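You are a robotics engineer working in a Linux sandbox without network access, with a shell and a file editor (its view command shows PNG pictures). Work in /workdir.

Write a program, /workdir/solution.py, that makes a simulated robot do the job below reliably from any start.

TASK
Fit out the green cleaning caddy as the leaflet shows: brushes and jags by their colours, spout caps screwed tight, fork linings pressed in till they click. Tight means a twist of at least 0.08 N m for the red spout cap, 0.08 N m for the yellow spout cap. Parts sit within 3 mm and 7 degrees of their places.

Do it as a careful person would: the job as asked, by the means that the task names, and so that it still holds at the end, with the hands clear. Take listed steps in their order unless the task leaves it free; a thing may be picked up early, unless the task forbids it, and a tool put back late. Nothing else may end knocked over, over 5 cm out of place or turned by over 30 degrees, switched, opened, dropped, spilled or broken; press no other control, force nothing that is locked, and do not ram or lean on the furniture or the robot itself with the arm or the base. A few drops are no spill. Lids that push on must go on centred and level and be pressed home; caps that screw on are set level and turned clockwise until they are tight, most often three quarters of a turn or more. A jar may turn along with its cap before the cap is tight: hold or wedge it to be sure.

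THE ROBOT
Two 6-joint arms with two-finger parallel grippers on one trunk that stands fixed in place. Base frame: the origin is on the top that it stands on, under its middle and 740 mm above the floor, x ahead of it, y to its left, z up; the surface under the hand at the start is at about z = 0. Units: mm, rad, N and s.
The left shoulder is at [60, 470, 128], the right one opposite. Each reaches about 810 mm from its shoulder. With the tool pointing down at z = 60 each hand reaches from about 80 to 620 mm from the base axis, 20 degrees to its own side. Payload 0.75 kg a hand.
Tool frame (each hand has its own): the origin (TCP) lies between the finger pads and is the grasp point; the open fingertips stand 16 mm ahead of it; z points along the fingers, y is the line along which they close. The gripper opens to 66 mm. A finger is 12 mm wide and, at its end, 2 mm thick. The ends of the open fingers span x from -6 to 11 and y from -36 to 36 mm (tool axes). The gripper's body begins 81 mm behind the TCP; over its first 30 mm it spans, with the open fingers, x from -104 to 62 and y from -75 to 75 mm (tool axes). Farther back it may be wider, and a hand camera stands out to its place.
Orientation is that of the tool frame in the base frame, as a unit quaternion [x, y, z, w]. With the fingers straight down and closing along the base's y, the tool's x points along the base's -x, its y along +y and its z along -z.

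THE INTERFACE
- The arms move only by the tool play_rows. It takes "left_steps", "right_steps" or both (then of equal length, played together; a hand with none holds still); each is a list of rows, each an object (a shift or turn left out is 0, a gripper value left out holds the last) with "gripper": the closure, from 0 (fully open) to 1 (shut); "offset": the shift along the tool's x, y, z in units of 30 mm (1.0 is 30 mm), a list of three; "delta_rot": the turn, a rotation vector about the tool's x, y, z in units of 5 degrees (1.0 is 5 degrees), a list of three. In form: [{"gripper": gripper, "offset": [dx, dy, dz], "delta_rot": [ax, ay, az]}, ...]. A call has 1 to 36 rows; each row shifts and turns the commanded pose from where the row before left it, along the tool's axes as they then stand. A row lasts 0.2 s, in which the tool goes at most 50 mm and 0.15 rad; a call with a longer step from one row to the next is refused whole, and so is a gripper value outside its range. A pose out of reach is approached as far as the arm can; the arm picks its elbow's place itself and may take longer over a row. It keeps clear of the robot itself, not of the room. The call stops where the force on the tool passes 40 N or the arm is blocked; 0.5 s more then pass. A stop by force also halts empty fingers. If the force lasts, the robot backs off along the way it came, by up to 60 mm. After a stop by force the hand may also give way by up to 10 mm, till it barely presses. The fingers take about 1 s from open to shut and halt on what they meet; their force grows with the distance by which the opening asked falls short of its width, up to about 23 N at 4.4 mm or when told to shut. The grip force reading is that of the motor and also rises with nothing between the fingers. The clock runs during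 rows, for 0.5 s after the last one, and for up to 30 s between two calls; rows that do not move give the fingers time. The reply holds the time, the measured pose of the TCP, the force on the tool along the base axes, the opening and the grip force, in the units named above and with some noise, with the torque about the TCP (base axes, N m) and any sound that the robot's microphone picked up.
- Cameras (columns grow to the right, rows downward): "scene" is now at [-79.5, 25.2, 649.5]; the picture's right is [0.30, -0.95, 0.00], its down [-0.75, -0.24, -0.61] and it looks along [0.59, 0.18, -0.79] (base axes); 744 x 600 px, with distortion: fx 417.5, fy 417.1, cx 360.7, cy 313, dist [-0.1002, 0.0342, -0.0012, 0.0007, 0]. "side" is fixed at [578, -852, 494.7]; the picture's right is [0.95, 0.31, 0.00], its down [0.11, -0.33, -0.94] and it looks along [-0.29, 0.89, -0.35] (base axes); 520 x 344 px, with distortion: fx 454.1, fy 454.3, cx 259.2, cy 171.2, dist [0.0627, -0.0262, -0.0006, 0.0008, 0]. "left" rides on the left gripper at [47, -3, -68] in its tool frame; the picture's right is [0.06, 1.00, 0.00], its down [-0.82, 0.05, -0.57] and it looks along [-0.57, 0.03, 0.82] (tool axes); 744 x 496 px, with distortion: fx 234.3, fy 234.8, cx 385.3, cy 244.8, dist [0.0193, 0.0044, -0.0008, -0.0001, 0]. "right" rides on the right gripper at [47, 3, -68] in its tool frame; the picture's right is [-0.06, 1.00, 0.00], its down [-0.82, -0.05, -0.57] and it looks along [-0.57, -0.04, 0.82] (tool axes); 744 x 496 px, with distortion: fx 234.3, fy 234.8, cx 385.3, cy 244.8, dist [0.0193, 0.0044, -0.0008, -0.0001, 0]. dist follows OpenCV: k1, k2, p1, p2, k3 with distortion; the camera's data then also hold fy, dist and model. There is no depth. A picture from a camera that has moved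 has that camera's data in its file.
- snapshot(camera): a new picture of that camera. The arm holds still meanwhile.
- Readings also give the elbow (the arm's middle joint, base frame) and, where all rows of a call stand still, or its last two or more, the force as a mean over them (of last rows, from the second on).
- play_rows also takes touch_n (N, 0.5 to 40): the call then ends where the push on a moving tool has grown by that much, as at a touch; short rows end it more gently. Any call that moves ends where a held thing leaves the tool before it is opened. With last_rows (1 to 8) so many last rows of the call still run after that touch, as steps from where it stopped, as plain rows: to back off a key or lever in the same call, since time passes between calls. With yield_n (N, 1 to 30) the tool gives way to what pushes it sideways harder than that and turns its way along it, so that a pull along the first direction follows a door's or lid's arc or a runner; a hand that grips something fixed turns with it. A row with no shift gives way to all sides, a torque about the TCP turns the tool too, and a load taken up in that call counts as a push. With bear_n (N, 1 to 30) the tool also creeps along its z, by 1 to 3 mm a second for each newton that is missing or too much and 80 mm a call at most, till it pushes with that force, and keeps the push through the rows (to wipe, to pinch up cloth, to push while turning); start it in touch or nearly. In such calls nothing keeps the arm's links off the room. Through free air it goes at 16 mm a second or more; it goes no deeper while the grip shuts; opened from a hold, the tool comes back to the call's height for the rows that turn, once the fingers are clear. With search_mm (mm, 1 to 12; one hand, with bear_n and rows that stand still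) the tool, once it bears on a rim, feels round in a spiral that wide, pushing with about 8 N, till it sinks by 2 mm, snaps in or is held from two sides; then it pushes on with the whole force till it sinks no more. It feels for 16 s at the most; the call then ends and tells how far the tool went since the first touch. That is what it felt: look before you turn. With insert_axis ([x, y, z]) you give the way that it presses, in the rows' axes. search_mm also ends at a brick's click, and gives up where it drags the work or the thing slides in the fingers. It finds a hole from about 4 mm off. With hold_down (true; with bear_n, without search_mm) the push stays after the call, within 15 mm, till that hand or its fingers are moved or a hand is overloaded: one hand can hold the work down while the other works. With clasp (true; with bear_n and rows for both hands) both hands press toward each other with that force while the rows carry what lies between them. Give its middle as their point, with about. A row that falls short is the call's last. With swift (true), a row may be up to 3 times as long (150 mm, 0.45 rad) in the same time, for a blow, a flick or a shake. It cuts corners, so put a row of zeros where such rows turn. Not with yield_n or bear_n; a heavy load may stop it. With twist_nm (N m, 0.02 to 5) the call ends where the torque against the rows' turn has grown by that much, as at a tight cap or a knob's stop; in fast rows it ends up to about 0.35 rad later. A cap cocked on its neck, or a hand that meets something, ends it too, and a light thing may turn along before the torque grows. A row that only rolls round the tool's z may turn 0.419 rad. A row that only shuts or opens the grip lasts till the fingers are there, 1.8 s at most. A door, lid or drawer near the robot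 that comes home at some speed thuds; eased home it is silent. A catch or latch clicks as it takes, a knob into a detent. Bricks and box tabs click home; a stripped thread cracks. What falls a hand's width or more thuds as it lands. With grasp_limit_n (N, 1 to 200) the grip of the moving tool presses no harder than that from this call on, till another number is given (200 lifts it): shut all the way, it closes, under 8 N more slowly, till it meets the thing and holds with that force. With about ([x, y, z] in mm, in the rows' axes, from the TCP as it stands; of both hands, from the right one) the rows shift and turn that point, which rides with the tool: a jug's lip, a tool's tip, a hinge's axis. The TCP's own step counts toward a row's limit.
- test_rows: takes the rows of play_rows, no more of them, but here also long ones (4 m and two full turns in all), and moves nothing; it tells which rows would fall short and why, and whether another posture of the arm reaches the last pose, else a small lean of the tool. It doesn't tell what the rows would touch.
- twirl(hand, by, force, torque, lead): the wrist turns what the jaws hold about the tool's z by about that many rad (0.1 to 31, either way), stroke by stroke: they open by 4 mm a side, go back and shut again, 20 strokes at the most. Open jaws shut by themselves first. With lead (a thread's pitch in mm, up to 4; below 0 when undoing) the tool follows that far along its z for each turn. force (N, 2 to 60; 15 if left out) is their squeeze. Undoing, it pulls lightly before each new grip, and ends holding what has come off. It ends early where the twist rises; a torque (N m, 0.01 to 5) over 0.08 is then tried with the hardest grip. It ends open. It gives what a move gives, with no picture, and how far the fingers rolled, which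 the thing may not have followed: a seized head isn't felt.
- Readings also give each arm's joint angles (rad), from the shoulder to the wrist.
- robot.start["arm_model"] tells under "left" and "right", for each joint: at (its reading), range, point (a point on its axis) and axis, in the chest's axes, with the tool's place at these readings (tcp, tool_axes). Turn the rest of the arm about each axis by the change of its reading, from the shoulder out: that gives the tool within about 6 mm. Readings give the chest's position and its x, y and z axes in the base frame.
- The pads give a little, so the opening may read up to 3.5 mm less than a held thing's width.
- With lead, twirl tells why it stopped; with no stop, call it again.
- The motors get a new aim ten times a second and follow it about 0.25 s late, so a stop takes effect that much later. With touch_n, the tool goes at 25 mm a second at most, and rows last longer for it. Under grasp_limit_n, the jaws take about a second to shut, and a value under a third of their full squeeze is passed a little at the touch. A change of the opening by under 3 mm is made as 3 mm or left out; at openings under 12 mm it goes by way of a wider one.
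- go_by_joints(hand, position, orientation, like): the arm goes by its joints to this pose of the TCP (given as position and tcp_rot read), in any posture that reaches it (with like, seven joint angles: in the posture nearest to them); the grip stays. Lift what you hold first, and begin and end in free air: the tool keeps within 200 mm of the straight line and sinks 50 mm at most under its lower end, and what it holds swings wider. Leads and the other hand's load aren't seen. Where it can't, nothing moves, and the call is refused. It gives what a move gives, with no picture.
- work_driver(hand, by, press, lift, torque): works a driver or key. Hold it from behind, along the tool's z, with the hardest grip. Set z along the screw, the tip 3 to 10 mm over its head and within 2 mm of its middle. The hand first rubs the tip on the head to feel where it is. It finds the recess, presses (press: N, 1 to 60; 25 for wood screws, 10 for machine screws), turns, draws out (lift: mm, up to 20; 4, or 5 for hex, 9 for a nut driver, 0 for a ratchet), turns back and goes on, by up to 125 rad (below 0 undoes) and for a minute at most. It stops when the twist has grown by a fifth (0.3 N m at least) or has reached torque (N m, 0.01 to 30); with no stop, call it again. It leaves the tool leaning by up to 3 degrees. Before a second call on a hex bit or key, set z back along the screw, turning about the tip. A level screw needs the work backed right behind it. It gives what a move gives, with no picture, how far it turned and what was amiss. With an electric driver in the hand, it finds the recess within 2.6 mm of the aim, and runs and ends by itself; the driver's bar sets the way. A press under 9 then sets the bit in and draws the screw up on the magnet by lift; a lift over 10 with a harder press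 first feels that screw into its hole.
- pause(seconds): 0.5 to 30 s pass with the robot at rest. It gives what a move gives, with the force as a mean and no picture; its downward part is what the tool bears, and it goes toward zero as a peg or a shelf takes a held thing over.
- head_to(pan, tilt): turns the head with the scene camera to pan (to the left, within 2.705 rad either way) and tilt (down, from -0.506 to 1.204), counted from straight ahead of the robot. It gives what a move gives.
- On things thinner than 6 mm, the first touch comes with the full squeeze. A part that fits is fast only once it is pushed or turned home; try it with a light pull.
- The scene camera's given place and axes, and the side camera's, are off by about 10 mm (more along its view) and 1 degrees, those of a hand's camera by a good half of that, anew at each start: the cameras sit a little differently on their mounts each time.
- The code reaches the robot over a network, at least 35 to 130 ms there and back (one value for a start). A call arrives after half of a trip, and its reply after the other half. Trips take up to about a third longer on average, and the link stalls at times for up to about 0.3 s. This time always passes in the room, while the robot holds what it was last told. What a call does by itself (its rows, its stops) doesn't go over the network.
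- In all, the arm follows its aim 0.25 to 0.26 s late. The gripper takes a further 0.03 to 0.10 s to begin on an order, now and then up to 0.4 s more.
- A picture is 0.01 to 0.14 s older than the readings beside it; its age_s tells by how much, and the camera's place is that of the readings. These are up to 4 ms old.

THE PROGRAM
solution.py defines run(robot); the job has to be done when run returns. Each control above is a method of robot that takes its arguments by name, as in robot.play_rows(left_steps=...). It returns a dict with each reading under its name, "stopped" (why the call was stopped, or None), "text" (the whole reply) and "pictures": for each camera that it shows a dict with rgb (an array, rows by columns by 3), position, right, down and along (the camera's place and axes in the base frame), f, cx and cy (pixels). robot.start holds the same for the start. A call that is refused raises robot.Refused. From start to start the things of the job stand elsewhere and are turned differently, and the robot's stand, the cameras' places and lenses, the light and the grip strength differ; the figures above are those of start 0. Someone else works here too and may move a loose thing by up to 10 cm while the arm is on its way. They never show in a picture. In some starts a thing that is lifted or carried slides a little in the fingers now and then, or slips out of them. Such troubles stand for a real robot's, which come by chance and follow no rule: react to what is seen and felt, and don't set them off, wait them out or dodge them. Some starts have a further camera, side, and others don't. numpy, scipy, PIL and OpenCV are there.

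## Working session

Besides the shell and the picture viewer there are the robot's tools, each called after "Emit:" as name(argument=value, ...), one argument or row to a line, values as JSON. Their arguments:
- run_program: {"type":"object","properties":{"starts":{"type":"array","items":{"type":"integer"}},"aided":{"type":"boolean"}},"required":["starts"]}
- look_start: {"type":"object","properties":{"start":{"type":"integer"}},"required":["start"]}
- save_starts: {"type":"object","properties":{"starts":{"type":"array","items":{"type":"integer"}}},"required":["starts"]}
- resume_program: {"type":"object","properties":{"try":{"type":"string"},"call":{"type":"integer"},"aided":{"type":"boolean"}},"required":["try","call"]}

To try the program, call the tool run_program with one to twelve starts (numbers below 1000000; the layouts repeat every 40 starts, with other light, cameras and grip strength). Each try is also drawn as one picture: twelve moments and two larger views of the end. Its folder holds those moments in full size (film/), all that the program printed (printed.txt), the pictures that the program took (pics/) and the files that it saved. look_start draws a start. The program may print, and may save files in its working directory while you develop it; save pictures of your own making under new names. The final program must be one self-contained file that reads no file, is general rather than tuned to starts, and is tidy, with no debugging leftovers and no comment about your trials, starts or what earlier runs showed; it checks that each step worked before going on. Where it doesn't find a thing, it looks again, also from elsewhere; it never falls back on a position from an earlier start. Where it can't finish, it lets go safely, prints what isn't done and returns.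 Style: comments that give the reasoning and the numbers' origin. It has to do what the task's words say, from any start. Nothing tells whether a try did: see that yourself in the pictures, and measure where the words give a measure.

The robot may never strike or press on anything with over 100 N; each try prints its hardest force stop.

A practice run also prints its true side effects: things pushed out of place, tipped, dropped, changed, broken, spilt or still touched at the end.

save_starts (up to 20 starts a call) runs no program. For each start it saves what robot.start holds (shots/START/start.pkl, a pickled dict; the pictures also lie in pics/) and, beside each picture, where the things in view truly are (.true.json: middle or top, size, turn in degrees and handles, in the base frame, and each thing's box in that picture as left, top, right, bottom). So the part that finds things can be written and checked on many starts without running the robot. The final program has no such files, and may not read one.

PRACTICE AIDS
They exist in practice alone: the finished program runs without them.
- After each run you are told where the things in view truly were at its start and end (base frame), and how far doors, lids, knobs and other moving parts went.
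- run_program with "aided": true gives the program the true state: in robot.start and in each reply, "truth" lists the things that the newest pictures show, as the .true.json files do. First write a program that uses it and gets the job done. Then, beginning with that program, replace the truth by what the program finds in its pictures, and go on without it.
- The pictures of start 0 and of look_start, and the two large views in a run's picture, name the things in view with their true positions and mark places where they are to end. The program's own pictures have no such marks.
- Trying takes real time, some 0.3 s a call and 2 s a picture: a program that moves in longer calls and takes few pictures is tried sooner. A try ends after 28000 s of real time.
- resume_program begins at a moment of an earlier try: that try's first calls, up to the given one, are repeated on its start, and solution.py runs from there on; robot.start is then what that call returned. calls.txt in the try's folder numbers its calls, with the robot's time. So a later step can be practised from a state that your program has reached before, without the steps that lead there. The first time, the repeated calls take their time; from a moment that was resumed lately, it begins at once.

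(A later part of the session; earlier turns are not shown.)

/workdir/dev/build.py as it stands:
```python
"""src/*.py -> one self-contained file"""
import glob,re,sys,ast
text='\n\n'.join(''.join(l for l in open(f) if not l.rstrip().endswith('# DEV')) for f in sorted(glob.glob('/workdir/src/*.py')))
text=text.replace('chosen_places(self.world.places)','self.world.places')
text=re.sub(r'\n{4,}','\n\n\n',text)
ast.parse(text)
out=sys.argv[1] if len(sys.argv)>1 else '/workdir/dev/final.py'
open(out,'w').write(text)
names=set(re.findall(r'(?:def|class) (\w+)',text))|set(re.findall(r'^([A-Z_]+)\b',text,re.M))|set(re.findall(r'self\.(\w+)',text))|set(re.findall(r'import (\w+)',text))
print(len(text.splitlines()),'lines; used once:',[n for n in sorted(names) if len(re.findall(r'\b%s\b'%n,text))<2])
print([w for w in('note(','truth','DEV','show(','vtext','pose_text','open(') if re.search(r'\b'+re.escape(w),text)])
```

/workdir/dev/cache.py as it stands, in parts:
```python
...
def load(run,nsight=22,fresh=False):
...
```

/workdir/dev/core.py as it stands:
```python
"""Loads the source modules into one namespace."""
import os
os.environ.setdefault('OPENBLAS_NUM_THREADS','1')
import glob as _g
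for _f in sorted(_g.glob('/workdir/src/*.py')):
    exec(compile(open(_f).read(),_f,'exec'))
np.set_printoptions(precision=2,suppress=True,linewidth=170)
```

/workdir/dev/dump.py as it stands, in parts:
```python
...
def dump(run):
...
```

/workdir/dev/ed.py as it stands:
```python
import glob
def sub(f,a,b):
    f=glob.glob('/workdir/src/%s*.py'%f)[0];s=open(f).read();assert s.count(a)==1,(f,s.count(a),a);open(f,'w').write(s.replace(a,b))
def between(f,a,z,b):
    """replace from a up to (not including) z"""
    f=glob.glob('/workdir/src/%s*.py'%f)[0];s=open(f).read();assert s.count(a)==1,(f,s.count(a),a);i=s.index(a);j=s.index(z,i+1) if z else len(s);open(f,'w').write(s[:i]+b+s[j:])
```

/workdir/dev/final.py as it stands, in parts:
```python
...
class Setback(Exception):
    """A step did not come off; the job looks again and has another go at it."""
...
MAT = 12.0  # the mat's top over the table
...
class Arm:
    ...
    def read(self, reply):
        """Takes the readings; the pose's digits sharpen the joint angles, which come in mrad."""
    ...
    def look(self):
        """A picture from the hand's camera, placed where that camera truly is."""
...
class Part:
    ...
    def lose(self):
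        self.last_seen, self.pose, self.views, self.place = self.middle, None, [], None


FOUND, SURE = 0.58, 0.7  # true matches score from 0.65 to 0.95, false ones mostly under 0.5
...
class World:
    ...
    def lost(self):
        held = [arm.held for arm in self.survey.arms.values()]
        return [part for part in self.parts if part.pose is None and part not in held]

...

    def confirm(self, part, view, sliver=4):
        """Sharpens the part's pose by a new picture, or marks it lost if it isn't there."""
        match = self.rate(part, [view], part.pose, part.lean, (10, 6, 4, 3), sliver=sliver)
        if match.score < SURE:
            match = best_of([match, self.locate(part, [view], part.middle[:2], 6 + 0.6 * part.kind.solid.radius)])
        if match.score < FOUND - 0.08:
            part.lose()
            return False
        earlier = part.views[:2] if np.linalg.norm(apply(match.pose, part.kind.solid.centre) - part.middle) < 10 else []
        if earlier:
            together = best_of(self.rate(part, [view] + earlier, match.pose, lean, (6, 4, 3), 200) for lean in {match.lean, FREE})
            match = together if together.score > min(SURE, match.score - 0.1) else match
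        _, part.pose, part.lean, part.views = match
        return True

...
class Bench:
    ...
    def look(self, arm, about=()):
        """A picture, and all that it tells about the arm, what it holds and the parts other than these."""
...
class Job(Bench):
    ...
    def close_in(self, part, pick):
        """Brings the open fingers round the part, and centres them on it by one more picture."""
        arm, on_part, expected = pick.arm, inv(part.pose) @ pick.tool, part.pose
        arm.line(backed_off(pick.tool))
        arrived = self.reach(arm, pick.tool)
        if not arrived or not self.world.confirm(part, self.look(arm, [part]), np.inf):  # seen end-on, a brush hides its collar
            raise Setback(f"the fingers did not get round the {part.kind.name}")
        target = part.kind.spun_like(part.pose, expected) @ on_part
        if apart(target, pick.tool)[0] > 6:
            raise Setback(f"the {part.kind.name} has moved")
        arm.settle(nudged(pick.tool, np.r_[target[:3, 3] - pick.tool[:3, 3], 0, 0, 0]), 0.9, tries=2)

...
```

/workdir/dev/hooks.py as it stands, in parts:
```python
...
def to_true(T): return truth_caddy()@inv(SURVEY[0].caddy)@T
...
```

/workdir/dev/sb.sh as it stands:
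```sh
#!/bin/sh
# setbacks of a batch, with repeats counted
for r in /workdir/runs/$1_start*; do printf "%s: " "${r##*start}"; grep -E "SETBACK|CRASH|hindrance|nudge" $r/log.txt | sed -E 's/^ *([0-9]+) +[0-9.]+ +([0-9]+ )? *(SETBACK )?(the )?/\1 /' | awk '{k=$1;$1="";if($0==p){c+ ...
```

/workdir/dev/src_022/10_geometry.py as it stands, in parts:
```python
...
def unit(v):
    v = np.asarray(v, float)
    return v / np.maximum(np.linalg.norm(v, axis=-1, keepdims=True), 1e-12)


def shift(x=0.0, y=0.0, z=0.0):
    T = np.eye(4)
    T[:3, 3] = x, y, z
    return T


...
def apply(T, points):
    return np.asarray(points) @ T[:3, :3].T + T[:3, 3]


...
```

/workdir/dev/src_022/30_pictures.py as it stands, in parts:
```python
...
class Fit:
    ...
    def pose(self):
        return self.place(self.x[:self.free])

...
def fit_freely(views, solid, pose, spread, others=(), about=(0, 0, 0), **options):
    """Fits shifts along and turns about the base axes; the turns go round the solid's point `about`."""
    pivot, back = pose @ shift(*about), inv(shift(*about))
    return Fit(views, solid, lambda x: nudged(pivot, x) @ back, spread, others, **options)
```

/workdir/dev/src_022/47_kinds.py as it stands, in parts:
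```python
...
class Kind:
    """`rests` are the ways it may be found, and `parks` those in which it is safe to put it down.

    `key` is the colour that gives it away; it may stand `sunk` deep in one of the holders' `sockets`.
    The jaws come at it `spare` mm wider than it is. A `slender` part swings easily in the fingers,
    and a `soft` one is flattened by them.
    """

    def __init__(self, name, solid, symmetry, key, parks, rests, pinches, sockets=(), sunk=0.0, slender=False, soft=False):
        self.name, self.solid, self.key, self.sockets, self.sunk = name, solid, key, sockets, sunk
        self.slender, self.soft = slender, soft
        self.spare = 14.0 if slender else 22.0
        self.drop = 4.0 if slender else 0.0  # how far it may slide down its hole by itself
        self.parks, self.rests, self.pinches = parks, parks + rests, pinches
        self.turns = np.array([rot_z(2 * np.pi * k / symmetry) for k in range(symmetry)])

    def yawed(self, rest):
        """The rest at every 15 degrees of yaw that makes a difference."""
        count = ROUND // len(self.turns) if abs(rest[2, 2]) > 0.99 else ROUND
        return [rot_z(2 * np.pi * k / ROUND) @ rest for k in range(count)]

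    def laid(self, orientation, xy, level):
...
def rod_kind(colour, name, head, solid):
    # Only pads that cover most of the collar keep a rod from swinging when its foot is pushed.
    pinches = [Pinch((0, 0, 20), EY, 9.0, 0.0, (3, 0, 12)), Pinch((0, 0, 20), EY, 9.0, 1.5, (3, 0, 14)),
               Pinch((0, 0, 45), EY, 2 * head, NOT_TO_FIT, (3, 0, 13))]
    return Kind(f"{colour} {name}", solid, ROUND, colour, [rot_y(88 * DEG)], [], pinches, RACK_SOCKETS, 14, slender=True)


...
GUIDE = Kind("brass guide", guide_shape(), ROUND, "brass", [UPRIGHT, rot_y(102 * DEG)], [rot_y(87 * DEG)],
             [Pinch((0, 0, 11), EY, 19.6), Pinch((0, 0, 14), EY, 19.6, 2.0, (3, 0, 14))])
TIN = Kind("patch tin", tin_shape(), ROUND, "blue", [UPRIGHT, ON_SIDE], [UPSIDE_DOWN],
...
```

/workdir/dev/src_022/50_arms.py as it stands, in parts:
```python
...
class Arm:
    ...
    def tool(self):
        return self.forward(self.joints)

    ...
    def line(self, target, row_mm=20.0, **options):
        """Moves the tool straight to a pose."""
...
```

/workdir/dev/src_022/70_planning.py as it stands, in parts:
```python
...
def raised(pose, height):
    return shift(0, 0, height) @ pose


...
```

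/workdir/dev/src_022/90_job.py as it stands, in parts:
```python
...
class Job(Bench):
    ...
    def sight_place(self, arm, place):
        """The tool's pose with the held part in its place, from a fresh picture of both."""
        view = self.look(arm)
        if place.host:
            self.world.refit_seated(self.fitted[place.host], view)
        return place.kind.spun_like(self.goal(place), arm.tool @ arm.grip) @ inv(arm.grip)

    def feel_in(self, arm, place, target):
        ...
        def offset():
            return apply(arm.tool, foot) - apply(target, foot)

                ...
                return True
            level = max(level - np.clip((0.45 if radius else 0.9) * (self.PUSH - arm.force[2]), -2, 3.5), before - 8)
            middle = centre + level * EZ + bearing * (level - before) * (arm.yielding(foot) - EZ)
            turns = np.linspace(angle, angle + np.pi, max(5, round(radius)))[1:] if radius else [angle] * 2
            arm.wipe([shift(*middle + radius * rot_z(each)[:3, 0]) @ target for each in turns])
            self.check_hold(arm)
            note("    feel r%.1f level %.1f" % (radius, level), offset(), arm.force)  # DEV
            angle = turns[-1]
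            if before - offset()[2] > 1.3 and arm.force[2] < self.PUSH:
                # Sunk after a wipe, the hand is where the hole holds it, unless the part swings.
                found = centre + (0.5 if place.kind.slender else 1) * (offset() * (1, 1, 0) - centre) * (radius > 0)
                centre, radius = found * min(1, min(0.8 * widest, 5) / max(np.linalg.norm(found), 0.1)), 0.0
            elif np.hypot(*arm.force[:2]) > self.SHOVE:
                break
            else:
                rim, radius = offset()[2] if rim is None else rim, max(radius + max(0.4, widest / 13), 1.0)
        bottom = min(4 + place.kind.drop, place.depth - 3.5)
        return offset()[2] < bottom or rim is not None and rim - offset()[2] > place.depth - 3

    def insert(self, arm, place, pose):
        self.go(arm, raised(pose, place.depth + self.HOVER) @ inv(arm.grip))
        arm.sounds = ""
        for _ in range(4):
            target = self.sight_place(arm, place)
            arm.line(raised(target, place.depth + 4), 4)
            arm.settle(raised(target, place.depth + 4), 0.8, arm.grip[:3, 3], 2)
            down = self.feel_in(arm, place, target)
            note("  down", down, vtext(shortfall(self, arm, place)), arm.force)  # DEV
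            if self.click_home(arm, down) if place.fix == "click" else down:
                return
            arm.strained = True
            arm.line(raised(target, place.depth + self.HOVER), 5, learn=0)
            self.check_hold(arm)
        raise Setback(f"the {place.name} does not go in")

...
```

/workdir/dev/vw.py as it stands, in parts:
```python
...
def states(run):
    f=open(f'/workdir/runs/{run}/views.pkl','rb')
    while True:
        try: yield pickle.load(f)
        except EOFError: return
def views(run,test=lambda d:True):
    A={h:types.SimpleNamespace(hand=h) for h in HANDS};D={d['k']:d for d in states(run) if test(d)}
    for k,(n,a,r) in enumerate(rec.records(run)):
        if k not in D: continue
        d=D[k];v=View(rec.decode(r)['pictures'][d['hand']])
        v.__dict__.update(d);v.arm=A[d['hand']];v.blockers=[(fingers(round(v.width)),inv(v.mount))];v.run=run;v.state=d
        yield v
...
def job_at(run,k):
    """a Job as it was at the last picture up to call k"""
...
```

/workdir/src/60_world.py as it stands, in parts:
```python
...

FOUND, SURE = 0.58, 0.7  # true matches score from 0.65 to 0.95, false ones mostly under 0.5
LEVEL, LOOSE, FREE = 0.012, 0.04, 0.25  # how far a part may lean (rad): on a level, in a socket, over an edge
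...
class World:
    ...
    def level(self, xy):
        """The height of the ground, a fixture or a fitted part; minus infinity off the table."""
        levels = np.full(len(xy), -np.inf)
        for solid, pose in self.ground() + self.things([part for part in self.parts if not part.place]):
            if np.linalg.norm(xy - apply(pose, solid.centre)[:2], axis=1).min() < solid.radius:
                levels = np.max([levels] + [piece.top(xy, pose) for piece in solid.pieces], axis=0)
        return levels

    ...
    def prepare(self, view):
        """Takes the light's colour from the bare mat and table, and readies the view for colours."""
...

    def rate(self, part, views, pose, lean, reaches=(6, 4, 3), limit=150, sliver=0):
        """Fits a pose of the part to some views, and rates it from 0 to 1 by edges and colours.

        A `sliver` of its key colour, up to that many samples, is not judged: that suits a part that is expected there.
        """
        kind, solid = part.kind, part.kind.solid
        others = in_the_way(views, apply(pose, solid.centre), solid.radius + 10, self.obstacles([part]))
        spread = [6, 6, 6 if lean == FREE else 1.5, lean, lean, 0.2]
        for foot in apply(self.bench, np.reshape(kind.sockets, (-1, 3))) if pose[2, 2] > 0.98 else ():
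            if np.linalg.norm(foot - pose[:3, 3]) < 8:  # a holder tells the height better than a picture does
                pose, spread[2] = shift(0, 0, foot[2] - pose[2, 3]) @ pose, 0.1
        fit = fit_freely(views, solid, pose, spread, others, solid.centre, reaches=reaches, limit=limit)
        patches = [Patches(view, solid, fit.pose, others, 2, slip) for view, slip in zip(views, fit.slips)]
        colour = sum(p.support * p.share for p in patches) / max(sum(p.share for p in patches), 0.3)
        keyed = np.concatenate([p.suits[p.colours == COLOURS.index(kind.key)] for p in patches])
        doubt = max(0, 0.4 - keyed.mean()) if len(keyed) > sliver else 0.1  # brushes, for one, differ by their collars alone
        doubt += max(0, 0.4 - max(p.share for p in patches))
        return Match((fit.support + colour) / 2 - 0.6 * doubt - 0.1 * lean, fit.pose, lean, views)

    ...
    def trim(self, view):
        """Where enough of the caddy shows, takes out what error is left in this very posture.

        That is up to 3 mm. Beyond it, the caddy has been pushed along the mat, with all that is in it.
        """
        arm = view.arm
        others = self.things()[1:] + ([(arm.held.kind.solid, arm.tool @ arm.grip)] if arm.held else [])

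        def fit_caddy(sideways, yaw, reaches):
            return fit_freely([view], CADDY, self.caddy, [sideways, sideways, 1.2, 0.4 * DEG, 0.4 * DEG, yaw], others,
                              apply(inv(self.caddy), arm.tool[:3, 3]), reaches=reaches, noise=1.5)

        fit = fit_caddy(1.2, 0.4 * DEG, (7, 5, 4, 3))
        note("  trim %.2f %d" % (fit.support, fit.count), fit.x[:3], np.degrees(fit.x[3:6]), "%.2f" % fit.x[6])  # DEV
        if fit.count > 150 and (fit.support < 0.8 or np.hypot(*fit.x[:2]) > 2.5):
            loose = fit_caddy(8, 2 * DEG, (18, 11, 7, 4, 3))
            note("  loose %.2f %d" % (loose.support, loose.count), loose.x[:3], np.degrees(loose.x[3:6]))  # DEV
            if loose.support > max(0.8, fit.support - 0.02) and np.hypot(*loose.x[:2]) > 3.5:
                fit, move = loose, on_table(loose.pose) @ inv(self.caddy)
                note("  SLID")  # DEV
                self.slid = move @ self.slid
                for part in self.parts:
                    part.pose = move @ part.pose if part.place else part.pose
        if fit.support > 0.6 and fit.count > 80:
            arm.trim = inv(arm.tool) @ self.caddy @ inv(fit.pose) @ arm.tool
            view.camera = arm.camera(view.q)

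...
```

```bash
cd /workdir/dev; python3 - <<'E'
from ed import *
sub('60','''        if fit.count > 150 and (fit.support < 0.8 or np.hypot(*fit.x[:2]) > 2.5):
''','''        far = np.hypot(*fit.x[:2]) > 3
        if fit.count > 150 and (far or fit.support < 0.8):
''')
sub('60','max(0.8, fit.support - 0.02) and','max(0.8, fit.support + (-0.02 if far else 0.05)) and')
E
cat f.sh; ./f.sh 022_start95 130 300 'trim|host' | cut -c1-150
```

```text
#!/bin/sh
# f.sh 022_start95 from to [exclude]
awk -v a=$2 -v b=$3 '$1>=a && $1<=b' /workdir/runs/$1/log.txt | grep -v "${4:-trim\|    try}" | sed -E 's/^ *([0-9]+) +[0-9.]+ +([0-9]+ )? */\1 /' | cut -c1-${W:-140}
131 feel r0.0 level 21.2 [-0.3   0.22 21.71] [-0.2 -0.2  1.3]
132 feel r0.0 level 18.8 [ 0.13 -0.87 21.48] [-2.2  1.3  3.7]
133 feel r1.0 level 18.7 [-1.21 -0.63 21.45] [-0.7  0.6  4.1]
134 feel r1.7 level 18.7 [ 0.13 -2.52 21.4 ] [-1.  -1.5  3.2]
135 feel r2.4 level 18.4 [-3.57  1.13 20.78] [-1.   2.3 -0.1]
136 feel r3.1 level 16.5 [ 3.28 -3.14 19.64] [ 0.8 -4.3  0.8]
137 feel r3.8 level 15.1 [-0.33 -0.02 19.95] [-0.1  2.7  5.5]
138 feel r4.5 level 15.7 [ 1.95 -2.36 19.81] [ 1.9 -3.9  1.7]
139 feel r5.2 level 14.7 [-0.79  1.02 20.07] [0.3 2.7 6. ]
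141 feel r5.8 level 15.6 [ 4.35 -1.82 19.67] [ 1.6 -3.9  1.5]
143 feel r6.5 level 14.5 [-1.55  1.57 20.08] [0.2 4.5 8.3]
145 feel r7.2 level 16.4 [ 0.49 -2.05 18.43] [-5.9 -0.2  3.3]
146 feel r0.0 level 15.8 [-1.3  -0.74 16.68] [1.4 0.2 1.7]
147 feel r0.0 level 13.7 [-1.13 -1.51 14.03] [-12.1   7.7   6.7]
147 down False [-1.1 -1.5 14.0 | -0.1 -0.1 -0.0] [-12.1   7.7   6.7]
150 trim 0.92 334 [-0.74 -0.68  0.25] [-0.04 -0.13 -0.03] 0.03
150 grip 0.56 0.89 [0.9 -0.3 0.1 | -0.4 -0.4 0.3] [-1.4 -0.2 -1.8 | -0.8 20.4 1.0]
154 feel r0.0 level 20.5 [-0.01 -0.34 21.03] [ 0.1 -0.1  2.3]
155 feel r0.0 level 19.0 [ 0.28 -0.25 20.96] [ 0.8 -1.1  4.2]
156 feel r1.0 level 19.1 [-0.84  0.03 20.98] [1.2 0.2 2.6]
157 feel r1.7 level 18.4 [ 0.28 -2.57 20.96] [-0.4 -1.2  3.4]
158 feel r2.4 level 18.2 [-2.28  0.1  20.82] [0.1 2.3 1.8]
159 feel r3.1 level 17.2 [ 2.14 -6.04 21.02] [-0.9 -3.3  2.6]
160 feel r3.8 level 16.5 [-2.9   1.52 20.74] [-1.3  4.6  6.2]
161 feel r4.5 level 17.5 [ 2.29 -4.25 21.19] [ 0.6 -3.7  1.8]
162 feel r5.2 level 16.5 [-2.47 -0.21 20.72] [-0.1  3.1  5.7]
164 feel r5.8 level 17.3 [ 4.03 -3.24 21.13] [ 0.4 -4.4  1.4]
166 feel r6.5 level 16.1 [-3.73  0.63 20.6 ] [-0.6  4.4  5.2]
168 feel r7.2 level 16.7 [-0.55 -3.76 16.47] [-8.6 -1.3  4.6]
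170 feel r7.9 level 16.9 [-5.69 -0.36 20.22] [-0.8  4.5  4.8]
172 feel r8.6 level 17.3 [ 6.79 -3.   21.16] [ 1.6 -4.   1.4]
172 down False [6.8 -3.0 21.2 | -0.3 -0.5 0.0] [ 1.6 -4.   1.4]
175 trim 0.87 276 [ 1.88 -0.7  -0.03] [ 0.06  0.55 -0.4 ] 0.09
175 grip 0.91 0.88 [-0.6 0.1 0.7 | 0.2 1.5 -0.2] [-0.3 0.2 0.7 | 0.2 2.6 0.1]
179 feel r0.0 level 20.0 [ 0.24  0.08 21.89] [-0.1  0.6  1.9]
180 feel r0.0 level 18.1 [ 0.84 -0.49 21.61] [-2.4  1.9  6.4]
181 feel r1.0 level 19.2 [-0.96  0.4  21.57] [ 1.2 -0.2  1.6]
182 feel r1.7 level 18.1 [ 1.06 -2.38 21.62] [-1.8 -0.7  3.6]
183 feel r2.4 level 17.9 [-2.18  0.91 21.61] [0.4 2.3 2.1]
184 feel r3.1 level 17.0 [ 0.98 -3.32 21.78] [ 0.6 -4.2  1.3]
185 feel r3.8 level 15.8 [-1.22 -0.54 21.49] [-3.3  6.  10.1]
186 feel r4.5 level 17.8 [ 1.86 -4.39 21.85] [ 1.4 -4.4  1.7]
187 feel r5.2 level 16.8 [-2.7   0.66 21.48] [-1.5  3.9  5.9]
189 feel r5.8 level 17.7 [ 3.8  -3.05 22.01] [-0.9 -3.6  1.9]
191 feel r6.5 level 16.7 [-2.93  1.86 21.21] [-0.8  4.4  7.3]
193 feel r7.2 level 18.2 [ 0.13 -3.37 18.44] [-7.3 -1.4  3.6]
194 feel r0.0 level 17.8 [-0.16 -2.68 19.22] [-1.1  3.8  3.1]
195 feel r1.0 level 17.4 [-0.42 -3.15 19.45] [ 2.2 -1.4  4. ]
196 feel r1.7 level 17.4 [-0.13 -3.55 18.9 ] [-3.   0.8  3.6]
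197 feel r2.4 level 17.2 [-1.07 -2.61 19.21] [ 3.4  1.1 -0.7]
198 feel r3.1 level 15.1 [-0.05 -3.83 18.81] [-10.7   3.5  10.3]
198 down False [-0.1 -3.8 18.8 | -0.7 -0.2 -0.0] [-10.7   3.5  10.3]
201 trim 0.78 278 [ 3.82 -3.2   0.05] [-0.   -0.18 -0.14] -0.09
201 grip 0.88 0.88 [-0.7 0.1 0.6 | 0.1 1.3 -0.2] [-0.4 0.1 0.7 | 0.1 2.5 -0.4]
204 feel r0.0 level 21.4 [-0.37 -0.59 22.16] [-1.   2.1  0.3]
205 feel r0.0 level 18.1 [ 0.52 -1.23 21.07] [-0.4 -0.2  5.7]
206 feel r1.0 level 18.9 [-1.17  0.83 21.29] [0.5 1.5 1.4]
207 feel r1.7 level 17.7 [-0.96 -1.22 20.38] [-8.5  3.1  6.6]
208 feel r2.4 level 18.9 [-2.64 -0.06 19.87] [1.1 2.9 0.4]
209 feel r3.1 level 17.2 [-0.83 -1.73 20.57] [-8.8  1.3  7.4]
210 feel r3.8 level 18.8 [-3.28  0.61 20.84] [-1.8  4.1  5.1]
211 feel r4.5 level 19.3 [-0.35 -1.58 20.15] [-7.6  1.2  4.1]
212 feel r5.2 level 19.3 [-4.69  1.17 20.92] [0.1 2.1 1.7]
214 feel r5.8 level 18.3 [ 3.18 -5.78 20.97] [-2.5 -3.5  1.7]
216 feel r6.5 level 17.2 [-3.61  1.85 20.86] [-1.1  3.   4.4]
218 feel r7.2 level 17.4 [ 1.76 -6.51 20.8 ] [-3.8 -4.5  2.8]
220 feel r7.9 level 16.9 [-5.34  3.71 20.77] [-1.4  3.8  5.6]
222 feel r8.6 level 17.6 [ 4.05 -6.68 21.22] [-3.9 -3.9  4. ]
222 down False [4.0 -6.7 21.2 | -0.9 -0.5 0.0] [-3.9 -3.9  4. ]
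224 SETBACK the brass guide does not go in
227 trim 0.00 0 [0. 0. 0.] [0. 0. 0.] 0.00
227 grip 0.88 0.94 [-1.1 0.1 0.8 | 0.1 2.3 -0.1] [-2.8 0.3 3.3 | -0.1 4.1 0.1]
232 released [0.1 0.4 -0.1 | -0.1 0.0 -0.3]
235 trim 0.00 0 [0. 0. 0.] [0. 0. 0.] 0.00
235 confirm brass guide 0.89 (255.6,559.0,21.6 t77.2 a-59 y-59.7) err -1.4,0.0,1.6 t102
235 pick brass guide left 9.0 (264.6,547.3,31.8 t57.8 a119 y119.6) (0, 0, 14) 41.6 skew0
239 trim 0.00 0 [0. 0. 0.] [0. 0. 0.] 0.00
239 confirm brass guide 0.74 (256.4,557.6,20.6 t77.8 a-59 y-59.4) err -0.6,-1.4,0.6 t102
239 together 2 0.81 (255.3,559.2,20.2 t77.6 a-59 y-59.6) err -1.7,0.2,0.2 t102
239 pick brass guide left 11.6 (264.9,546.3,28.7 t42.4 a119 y-60.4) (0, 0, 14) 41.6 skew0
243 trim 0.00 0 [0. 0. 0.] [0. 0. 0.] 0.00
243 confirm brass guide 0.89 (255.6,559.4,20.7 t77.0 a-58 y-58.8) err -1.4,0.4,0.7 t102
243 together 3 0.83 (255.7,559.3,21.0 t77.6 a-59 y-59.3) err -1.3,0.3,1.0 t102
243 pick brass guide left 10.3 (265.7,546.5,29.5 t42.5 a122 y-60.0) (0, 0, 14) 41.6 skew0
248 at part [0.5 -1.5 -0.2 | 0.2 0.1 -0.1]
249 trim 0.00 0 [0. 0. 0.] [0. 0. 0.] 0.00
249 confirm brass guide 0.87 (255.2,559.6,19.7 t76.7 a-59 y-59.1) err -1.8,0.6,-0.3 t102
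249 together 3 0.85 (255.3,559.2,21.1 t77.3 a-59 y-58.4) err -1.7,0.2,1.1 t102
249 shifted [0.2 -0.3 -0.0 | 0.1 0.2 -0.2]
252 shut 17.5 of 19.6 [0.8 -0.5 -1.2 | 0.4 -0.1 -0.0]
254 carry False (245.0,555.0,12.0 t0.0 a0 y120.0) (250.0,546.4,34.4 t60.1 a120 y120.0)
259 trim 0.00 0 [0. 0. 0.] [0. 0. 0.] 0.00
259 grip 0.91 0.93 [-0.4 -0.0 -0.2 | -0.1 0.3 0.1] [-0.1 0.0 -0.3 | -0.0 3.0 0.3]
265 released [0.0 -0.1 -0.0 | 0.0 0.0 -0.0]
268 trim 0.00 0 [0. 0. 0.] [0. 0. 0.] 0.00
268 confirm brass guide 0.96 (245.3,555.3,27.2 t0.9 a-65 y122.0) err 1.3,-4.7,0.2 t0
268 pick brass guide left 1.8 (252.7,551.8,33.2 t0.9 a113 y1.3) (0, 0, 11) 41.6 skew0
272 trim 0.76 24 [ 0.63 -0.07  0.29] [-0.11 -0.1   0.21] -0.01
272 confirm brass guide 0.66 (241.1,560.4,27.9 t1.6 a6 y1.6) err -2.9,0.4,0.9 t0
272 together 2 0.80 (241.6,560.7,26.6 t1.5 a-15 y-20.4) err -2.4,0.7,-0.4 t0
272 pick brass guide left 2.1 (248.1,554.9,32.6 t1.5 a163 y-51.1) (0, 0, 11) 41.6 skew0
275 trim 0.65 91 [1.26 1.31 0.48] [ 0.1  -0.16  0.72] 0.18
275 confirm brass guide 0.79 (240.4,559.8,26.6 t2.2 a-46 y-30.7) err -3.6,-0.2,-0.4 t0
275 together 3 0.77 (240.6,559.7,26.1 t2.1 a-54 y-37.2) err -3.4,-0.3,-0.9 t0
275 pick brass guide left 1.2 (246.9,553.7,32.0 t2.1 a124 y-52.9) (0, 0, 11) 41.6 skew0
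280 at part [-0.3 0.1 0.1 | 0.1 0.0 -0.2]
281 trim 0.92 40 [1.52 1.02 0.4 ] [-0.18 -0.1   0.83] 0.04
281 confirm brass guide 0.77 (241.7,561.2,28.0 t2.2 a-56 y-46.8) err -2.3,1.2,1.0 t0
281 together 3 0.73 (241.4,561.5,28.6 t2.2 a-54 y-62.6) err -2.6,1.5,1.6 t0
281 shifted [1.0 1.7 -2.4 | 0.0 0.1 0.0]
284 shut 17.9 of 19.6 [-0.5 -0.3 0.1 | 0.2 -0.2 -0.1]
286 carry True (352.4,230.2,42.0 t0.0 a0 y-0.7) (354.8,230.2,63.1 t0.2 a0 y-0.7)
289 trim 0.51 319 [ 2.52 -1.65 -0.27] [-0.22  0.4  -0.31] -0.01
289 grip 0.80 0.79 [-0.6 -0.1 -0.1 | 0.2 -0.8 0.0] [-0.6 -0.2 -0.2 | 0.4 -1.1 0.1]
291 feel r0.0 level 21.0 [ 0.42 -1.04 22.71] [ 0.   0.4 11.5]
292 feel r1.0 level 23.0 [ 0.25  0.06 22.77] [ 2.3 -1.8 -0.8]
293 feel r1.7 level 20.8 [ 1.41 -1.17 22.72] [-1.6  0.2  1.9]
294 feel r2.4 level 19.8 [ 0.46 -0.22 22.88] [0.5 0.9 2.4]
295 feel r3.1 level 19.1 [ 0.77 -0.66 22.64] [-0.3 -1.4  9.9]
296 feel r3.8 level 21.1 [-2.66 -0.15 22.71] [-0.9  0.2 -1. ]
297 feel r4.5 level 18.9 [ 1.56 -5.33 22.61] [ 1.6 -3.6  6.8]
298 feel r5.2 level 20.1 [-3.61  1.19 22.68] [-1.1  1.6  0.5]
300 feel r5.8 level 18.6 [ 3.16 -6.27 22.69] [ 0.5 -2.7  5.2]
```

```bash
cd /workdir/dev; python3 - <<'E'
from ed import *
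sub('90','''            if before - offset()[2] > 1.3 and arm.force[2] < self.PUSH:
''','''            if before - offset()[2] > (1.3 if arm.force[2] < self.PUSH else 3):
''')
sub('90','''        bottom = min(4 + place.kind.drop, place.depth - 3.5)
        return offset()[2] < bottom or''','''        return offset()[2] < min(place.kind.glide, place.depth - 3.5) or''')
sub('47','''    and a `soft` one is flattened by them.
    """

    def __init__(self, name, solid, symmetry, key, parks, rests, pinches, sockets=(), sunk=0.0, slender=False, soft=False):
        self.name, self.solid, self.key, self.sockets, self.sunk = name, solid, key, sockets, sunk
        self.slender, self.soft = slender, soft
        self.spare = 14.0 if slender else 22.0
        self.drop = 4.0 if slender else 0.0  # how far it may slide down its hole by itself
''','''    and a `soft` one is flattened by them. Let go within `glide` mm of its seat, it goes home by itself.
    """

    def __init__(self, name, solid, symmetry, key, parks, rests, pinches, sockets=(), sunk=0.0, slender=False, soft=False, glide=4.0):
        self.name, self.solid, self.key, self.sockets, self.sunk = name, solid, key, sockets, sunk
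        self.slender, self.soft, self.glide = slender, soft, glide
        self.spare = 14.0 if slender else 22.0
        self.drop = 4.0 if slender else 0.0  # how far over its seat it is let go, to keep the fingers off its host
''')
sub('47','RACK_SOCKETS, 14, slender=True)','RACK_SOCKETS, 14, slender=True, glide=8)')
sub('47','Pinch((0, 0, 14), EY, 19.6, 2.0, (3, 0, 14))])','Pinch((0, 0, 14), EY, 19.6, 2.0, (3, 0, 14))], glide=14.5)')
sub('90','''        for _ in range(4):
            target = self.sight_place(arm, place)
            arm.line(raised(target, place.depth + 4), 4)''','''        for aside in (0, 0, 1.5, -1.5):  # a picture errs most along the line of sight, which is across the closing line
            target = self.sight_place(arm, place)
            target = shift(*aside * unit(np.cross(EZ, target[:3, 1]))) @ target
            arm.line(raised(target, place.depth + 4), 4)''')
E
./f.sh 022_start62 660 720 'host\|feel' | cut -c1-150
```

```text
660 shut 25.6 of 26.7 [1.0 0.7 -1.5 | 0.1 3.1 -0.0]
662 carry False (230.0,-170.0,25.5 t90.0 a90 y90.0) (230.0,-158.0,33.7 t3.1 a-89 y90.0)
664 trim 0.49 126 [ 0.4  -1.64  0.  ] [0.1  0.02 0.39] 0.26
664 grip 0.85 0.85 [1.0 -0.0 0.7 | -0.0 1.6 0.0] [0.6 -0.1 1.4 | -0.0 1.9 0.1]
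670 released [-0.4 -0.2 -0.1 | 0.2 -0.1 0.0]
673 trim 0.54 195 [ 0.77 -1.32  0.28] [ 0.01 -0.11  0.16] 0.15
673 confirm red cap 0.90 (232.1,-148.5,25.3 t87.6 a90 y90.5)
673 pick red cap left 7.2 (231.5,-157.4,34.8 t31.1 a-115 y-89.3) (0, 0, 10) 35.7 skew0
679 trim 0.00 0 [0. 0. 0.] [0. 0. 0.] 0.00
679 confirm red cap 0.91 (231.2,-153.0,20.5 t87.6 a91 y91.8)
679 together 2 0.70 (231.0,-153.5,20.2 t87.5 a91 y91.9)
679 pick red cap right 9.1 (227.4,-161.0,30.4 t4.0 a-37 y91.5) (0, 0, 10) 48.7 skew0
685 trim 0.65 229 [-1.93 -1.77  0.06] [-0.01  0.05  0.1 ] 0.31
685 confirm red cap 0.72 (234.7,-147.9,21.6 t89.9 a90 y90.0)
685 together 3 0.68 (234.5,-146.9,24.2 t88.0 a90 y90.1)
685 pick red cap left 6.2 (232.9,-155.8,34.0 t29.5 a-107 y-89.8) (0, 0, 10) 48.7 skew0
691 trim 0.00 0 [0. 0. 0.] [0. 0. 0.] 0.00
691 confirm red cap 0.88 (231.9,-148.8,23.7 t86.2 a92 y92.6)
691 together 3 0.74 (231.0,-153.7,20.1 t87.5 a91 y91.9)
691 pick red cap right 9.5 (227.0,-161.2,30.4 t5.6 a-25 y91.5) (0, 0, 10) 48.7 skew0
696 trim 0.68 221 [-1.76 -1.43 -0.16] [0.04 0.09 0.12] 0.22
696 confirm red cap 0.82 (234.2,-147.9,25.5 t88.4 a90 y90.4)
696 together 3 0.82 (234.1,-147.9,26.0 t87.6 a90 y90.5)
696 pick red cap left 4.0 (230.9,-156.9,35.8 t27.6 a-90 y-90.0) (0, 0, 10) 48.7 skew0
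701 trim 0.00 0 [0. 0. 0.] [0. 0. 0.] 0.00
701 confirm red cap 0.90 (232.5,-152.4,21.0 t89.4 a90 y90.9)
701 together 3 0.73 (232.3,-153.5,20.0 t87.7 a91 y91.5)
701 pick red cap left 4.7 (229.2,-161.7,30.4 t32.3 a-89 y-88.9) (0, 0, 10) 48.7 skew0
706 at part [-1.4 -0.1 -0.3 | 0.1 -0.2 0.0]
707 trim 0.00 0 [0. 0. 0.] [0. 0. 0.] 0.00
707 confirm red cap 0.77 (232.3,-149.3,25.2 t88.6 a90 y90.7)
707 together 3 0.79 (232.4,-148.8,25.5 t88.2 a90 y90.6)
707 shifted [0.8 0.0 -6.4 | 0.4 4.1 0.8]
709 SETBACK the red cap has moved
709 pick red cap left 6.1 (229.2,-157.6,35.4 t28.2 a-90 y-89.8) (0, 0, 10) 48.7 skew0
711 trim 0.00 0 [0. 0. 0.] [0. 0. 0.] 0.00
711 confirm red cap 0.87 (232.5,-149.0,25.0 t88.0 a90 y90.7)
711 together 3 0.84 (232.5,-148.6,25.2 t88.0 a90 y90.7)
711 pick red cap left 5.1 (229.4,-157.5,35.1 t28.0 a-90 y-89.7) (0, 0, 10) 48.7 skew0
716 at part [0.2 -0.6 0.4 | 0.0 0.1 0.2]
717 trim 0.00 0 [0. 0. 0.] [0. 0. 0.] 0.00
717 confirm red cap 0.72 (232.4,-150.2,23.9 t89.0 a90 y90.6)
717 together 3 0.81 (232.4,-148.8,24.9 t88.0 a90 y90.6)
717 shifted [-0.0 -0.1 0.4 | 0.1 0.0 0.1]
720 shut 25.6 of 26.7 [3.5 -0.1 -1.0 | 0.1 -0.1 -0.1]
```

```bash
cd /workdir/dev; for r in 019 021 022; do ./sb.sh $r; done 2>&1 | cut -c1-220 | head -70
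```

```text
118: 130 there is no clear way; 131 arm can't go that way x4; 138 there is no clear way; 139 arm can't go that way x2; 216 fingers did not get round the patch tin; 671 red cap does not go in; 773 yellow cap has moved; 10
80: 212 brass guide does not go in; 1047 right lining does not sit in its place
81: 653 red cap does not go in
82: 
83: 362 solvent bottle can't be gripped where it lies x10; 547 yellow cap does not go in x3; 1411 red cap does not go in x2
84: 449 fingers did not get round the oil bottle
85: 192 fingers did not get round the red jag; 427 fingers did not get round the oil bottle x2; 511 red cap is no longer where it was; 555 fingers did not get round the red cap; 1048 right lining does not sit in its plac
86: 
87: 
93: 666 red cap does not go in
48: 
50: 818 fork lining slipped out of the fingers
51: 
52: 344 fingers did not get round the blue brush x6
54: 524 red cap does not get tight; 1348 red cap does not sit in its place; 1355 red cap is no longer where it was x3; 1387 fingers did not get round the red cap; 1395 red cap is no longer where it was; 1403 red cap can'
68: 84 arm can't go that way; 146 brass guide can't be gripped where it lies; 156 brass guide is no longer where it was; 177 brass guide slipped out of the fingers
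69: 
74: 
79: 
89: 
100: 726 fork has moved; 726 fork can't be gripped where it lies
41: 222 red cap does not get tight
42: 
56: 157 fingers did not close on the brass guide as they should; 345 fingers did not get round the red brush; 684 fingers did not get round the yellow cap
57: 
58: 163 patch tin slipped out of the fingers
59: 
61: 410 solvent bottle has moved
62: 369 yellow brush does not go in; 644 red cap has moved x2
63: 
64: 
95: 224 brass guide does not go in; 315 brass guide does not sit in its place x3; 465 patch tin is no longer where it was; 504 patch tin does not sit in its place; 604 red jag does not go in; 619 red jag can't be gripped
```

```bash
cd /workdir/dev; python3 - <<'E'
from ed import *
sub('60','''        spread = [6, 6, 6 if lean == FREE else 1.5, lean, lean, 0.2]
        for foot in apply(self.bench, np.reshape(kind.sockets, (-1, 3))) if pose[2, 2] > 0.98 else ():
            if np.linalg.norm(foot - pose[:3, 3]) < 8:  # a holder tells the height better than a picture does
                pose, spread[2] = shift(0, 0, foot[2] - pose[2, 3]) @ pose, 0.1
        fit = fit_freely(views, solid, pose, spread, others, solid.centre, reaches=reaches, limit=limit)
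''','''        height, play = self.afloat(kind, pose)  # what a part stands on tells its height better than a picture does
        spread = [6, 6, 6 if lean == FREE and play > 0.1 else play, lean, lean, 0.2]
        fit = fit_freely(views, solid, shift(0, 0, -height) @ pose, spread, others, solid.centre, reaches=reaches, limit=limit)
''')
sub('60','''        doubt += max(0, 0.4 - max(p.share for p in patches))
''','''        doubt += max(0, 0.4 - max(p.share for p in patches)) + 0.03 * max(0, abs(self.afloat(kind, fit.pose)[0]) - 2)
''')
sub('60','''    def rate(self, part, views''','''    def afloat(self, kind, pose):
        """How high a pose is over a holder's socket or over bare level ground, and how well that is known; else zero."""
        for foot in apply(self.bench, np.reshape(kind.sockets, (-1, 3))) if pose[2, 2] > 0.98 else ():
            if np.linalg.norm(foot - pose[:3, 3]) < 8:
                return pose[2, 3] - foot[2], 0.1
        corners = apply(pose, kind.solid.corners)
        levels = self.level(corners[::3, :2])
        height = corners[:, 2].min() - levels[0]
        return (height, PLAY) if -1 < levels.min() and levels.max() < min(MAT, levels.min()) + 0.5 and abs(height) < 8 else (0.0, 1.5)

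    def rate(self, part, views''')
sub('60','FOUND, SURE = 0.58, 0.7','PLAY = 0.7\nFOUND, SURE = 0.58, 0.7')
E
cat > s2.py <<'E'
import sys,time
from vw import *
import core
core.note=lambda *a:None
R=[]
new=core.World.afloat
def old(self,kind,pose):
    h,p=new(self,kind,pose)
    return (h,p) if p==0.1 else (0.,1.5)
for run in sys.argv[2:]:
    S=list(states(run));job=job_at(run,S[0]['k']);W=job.world;PL=job.PL;core.SURVEY[0]=W.survey
    for v in views(run,lambda d:d['about']):
        d=v.state
        for p,(nm,P,pl) in zip(W.parts,d['parts']): p.place=PL.get(pl);p.pose=P
        L=[p for p in W.parts if p.kind.name==d['about'][0] and p.pose is not None and not p.place]
        if not L: continue
        p=min(L,key=lambda p:np.linalg.norm(p.middle-v.tool[:3,3]))
        if new(W,p.kind,p.pose)[1] in (0.1,1.5): continue
        T=[t for t in d['truth'] or [] if core._NAMES.get(t['name'])==p.kind.name]
        if not T: continue
        v.arm=job.arms[v.hand];W.prepare(v);P0=p.pose;row=[]
        for f,play in((old,1),(new,1.5),(new,0.7),(new,0.3)):
            core.World.afloat=f;core.PLAY=play+1e-6
            m=W.rate(p,[v],P0,core.LOOSE,(10,6,4,3),sliver=4)
            c=apply(core.to_true(m.pose),p.kind.solid.centre);e=min((c-t['centre'] for t in T),key=np.linalg.norm)
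            row.append([m.score,*e])
        core.PLAY=0.7
        R.append((run,d['k'],p.kind.name,np.array(row)))
pickle.dump(R,open(sys.argv[1],'wb'))
E
(time python3 s2.py s2a.pkl 022_start{95,62,56,57,58,59,61}) 2>&1 | tail -4 & (python3 s2.py s2b.pkl 022_start{63,64,100} 021_start{48,50,51,52,68}) 2>&1 | tail -4; wait
python3 - <<'E'
import pickle,numpy as np
R=pickle.load(open('s2a.pkl','rb'))+pickle.load(open('s2b.pkl','rb'))
R=[r for r in R if r[3][0,0]>.6 and np.linalg.norm(r[3][0,1:])<12]
np.set_printoptions(precision=2,suppress=True,linewidth=170)
for k in sorted({r[2].split()[-1] for r in R})+['']:
    A=np.array([r[3] for r in R if r[2].endswith(k)]);e=np.linalg.norm(A[:,:,1:],axis=2)
    print('%8s'%k,len(A),'score',A[:,:,0].mean(0),'med',np.median(e,0),'p90',np.percentile(e,90,axis=0),'max',e.max(0))
E
```

```text
real	0m33.947s
user	0m32.842s
sys	0m0.646s
   block 26 score [0.95 0.95 0.95 0.95] med [0.82 0.82 0.78 0.6 ] p90 [1.23 1.22 1.16 1.05] max [1.53 1.52 1.53 1.52]
  bottle 127 score [0.79 0.79 0.79 0.79] med [2.11 1.94 1.71 1.28] p90 [3.61 3.3  2.9  2.22] max [7.   5.5  4.96 4.81]
   guide 51 score [0.81 0.81 0.81 0.82] med [1.91 1.76 1.67 1.72] p90 [3.48 3.35 3.04 2.94] max [6.6  4.02 3.84 3.86]
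  handle 6 score [0.76 0.75 0.76 0.74] med [1.22 1.12 0.95 0.84] p90 [3.16 3.23 2.47 1.52] max [4.98 5.18 3.84 1.92]
     jag 9 score [0.76 0.76 0.78 0.79] med [3.16 2.61 2.14 1.79] p90 [5.   6.32 3.4  4.2 ] max [ 6.19 13.57  4.26  4.28]
  lining 181 score [0.94 0.93 0.93 0.92] med [3.07 3.03 2.56 1.62] p90 [4.71 4.39 3.64 2.52] max [7.46 6.74 5.41 4.61]
     tin 23 score [0.89 0.89 0.89 0.89] med [1.94 1.79 1.68 1.34] p90 [2.99 3.   2.6  1.97] max [3.79 4.79 3.99 2.47]
         423 score [0.87 0.86 0.87 0.86] med [2.48 2.28 2.02 1.44] p90 [4.31 3.99 3.36 2.49] max [ 7.46 13.57  5.41  4.81]
```

```bash
cd /workdir/dev; python3 - <<'E'
from ed import *
sub('60','PLAY = 0.7\n','')
sub('60','''        return (height, PLAY) if -1 < levels.min() and levels.max() < min(MAT, levels.min()) + 0.5 and abs(height) < 8 else (0.0, 1.5)
''','''        bare = -1 < levels.min() and levels.max() < min(MAT, levels.min()) + 0.5
        return (height, 0.5) if bare and abs(height) < 8 else (0.0, 1.5)
''')
sub('60','''    def confirm(self, part, view, sliver=4):
        """Sharpens the part's pose by a new picture, or marks it lost if it isn't there."""
        match = self.rate(part, [view], part.pose, part.lean, (10, 6, 4, 3), sliver=sliver)
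        if match.score < SURE:
''','''    def confirm(self, part, view, close=False):
        """Sharpens the part's pose by a new picture, or marks it lost if it isn't there.

        From `close` by, with the fingers round it, too little of it may show to find it anew or to call it lost.
        """
        match = self.rate(part, [view], part.pose, part.lean, (10, 6, 4, 3), sliver=np.inf if close else 4)
        if match.score < SURE and not close:
''')
sub('60','''        if match.score < FOUND - 0.08:
            part.lose()
            return False
''','''        if match.score < FOUND - 0.08:
            if not close:
                part.lose()
            return False
''')
sub('90','''        if not arrived or not self.world.confirm(part, self.look(arm, [part]), np.inf):  # seen end-on, a brush hides its collar
            raise Setback(f"the fingers did not get round the {part.kind.name}")
''','''        if not arrived:
            raise Setback(f"the fingers did not get round the {part.kind.name}")
        # If it shows from the stand-off each time, but never from here, the grip's width has to tell.
        if not self.world.confirm(part, self.look(arm, [part]), close=True) and len(part.shunned) < 2:
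            raise Setback(f"the {part.kind.name} does not show between the fingers")
''')
E
python3 build.py; python3 -c "import ast;ast.parse(open('/workdir/dev/final.py').read())"; cat ../solution.py; cat live.py; sed -n 1,40p final.py
```

```text
2490 lines; used once: ['numpy']
[]
import sys
sys.path.insert(0,'/workdir/dev')
import live
def run(robot): live.live(robot)
from core import *
import core,rec,os,re,traceback
exec(open('/workdir/dev/hooks.py').read(),core.__dict__)
def go(robot,start):
    core.ROBOT[0]=robot;core.load_truth(start);core.START[0]=start
    try: core.run(robot)
    except Exception as e:
        robot.note('CRASH',traceback.format_exc());print('CRASH',repr(e)[:100])
def live(robot):
    core.LIVE[0]=True
    go(rec.Rec(robot),int(re.search(r'start(\d+)',os.getcwd()).group(1)))
VIEWS={}
def replay(run,upto=10**9,quiet=False):
    r=rec.Replay(run,upto);r.quiet=quiet;core.ROBOT[0]=r;core.START[0]=int(re.search(r"start(\d+)",run).group(1));core.load_truth(core.START[0]);job=core.Job(r)
    VIEWS.clear();look=core.Arm.look
    def spy(self):
        v=look(self);VIEWS[r.n]=v;return v
    core.Arm.look=spy
    try: job.run()
    except r.End: pass
    except core.Setback as e: print('Setback',e)
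    finally: core.Arm.look=look
    return job
"""Fits out the green cleaning caddy as its leaflet shows.

1. The head's camera finds the caddy. Both hand cameras then view it from several postures, which
   gives the arms' joint errors and the caddy's place to about a millimetre.
2. The loose parts are found by fitting models of their shapes and colours to the hands' pictures.
3. Place by place, in the leaflet's order, a part is looked at again, gripped, put down and
   regripped where one grasp won't do, and felt into its hole with a light push. Caps are twirled
   until the twist rises; linings are pressed until they click.
4. Each step is checked by eye, by touch or by ear, and a setback leads to a new look and another
   go. At the end the whole caddy is looked over, and the hands move clear.
"""

import collections
import contextlib
import functools
import itertools
import re

import cv2
import numpy as np
from scipy.sparse.csgraph import dijkstra
from scipy.spatial import ConvexHull
from scipy.spatial.transform import Rotation

cv2.setNumThreads(1)


# ======================================================================================
# Poses (4 x 4 matrices, mm and rad) and solids made of convex pieces
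# ======================================================================================

EX, EY, EZ = np.eye(3)
DEG = np.pi / 180


def unit(v):
    v = np.asarray(v, float)
    return v / np.maximum(np.linalg.norm(v, axis=-1, keepdims=True), 1e-12)
```

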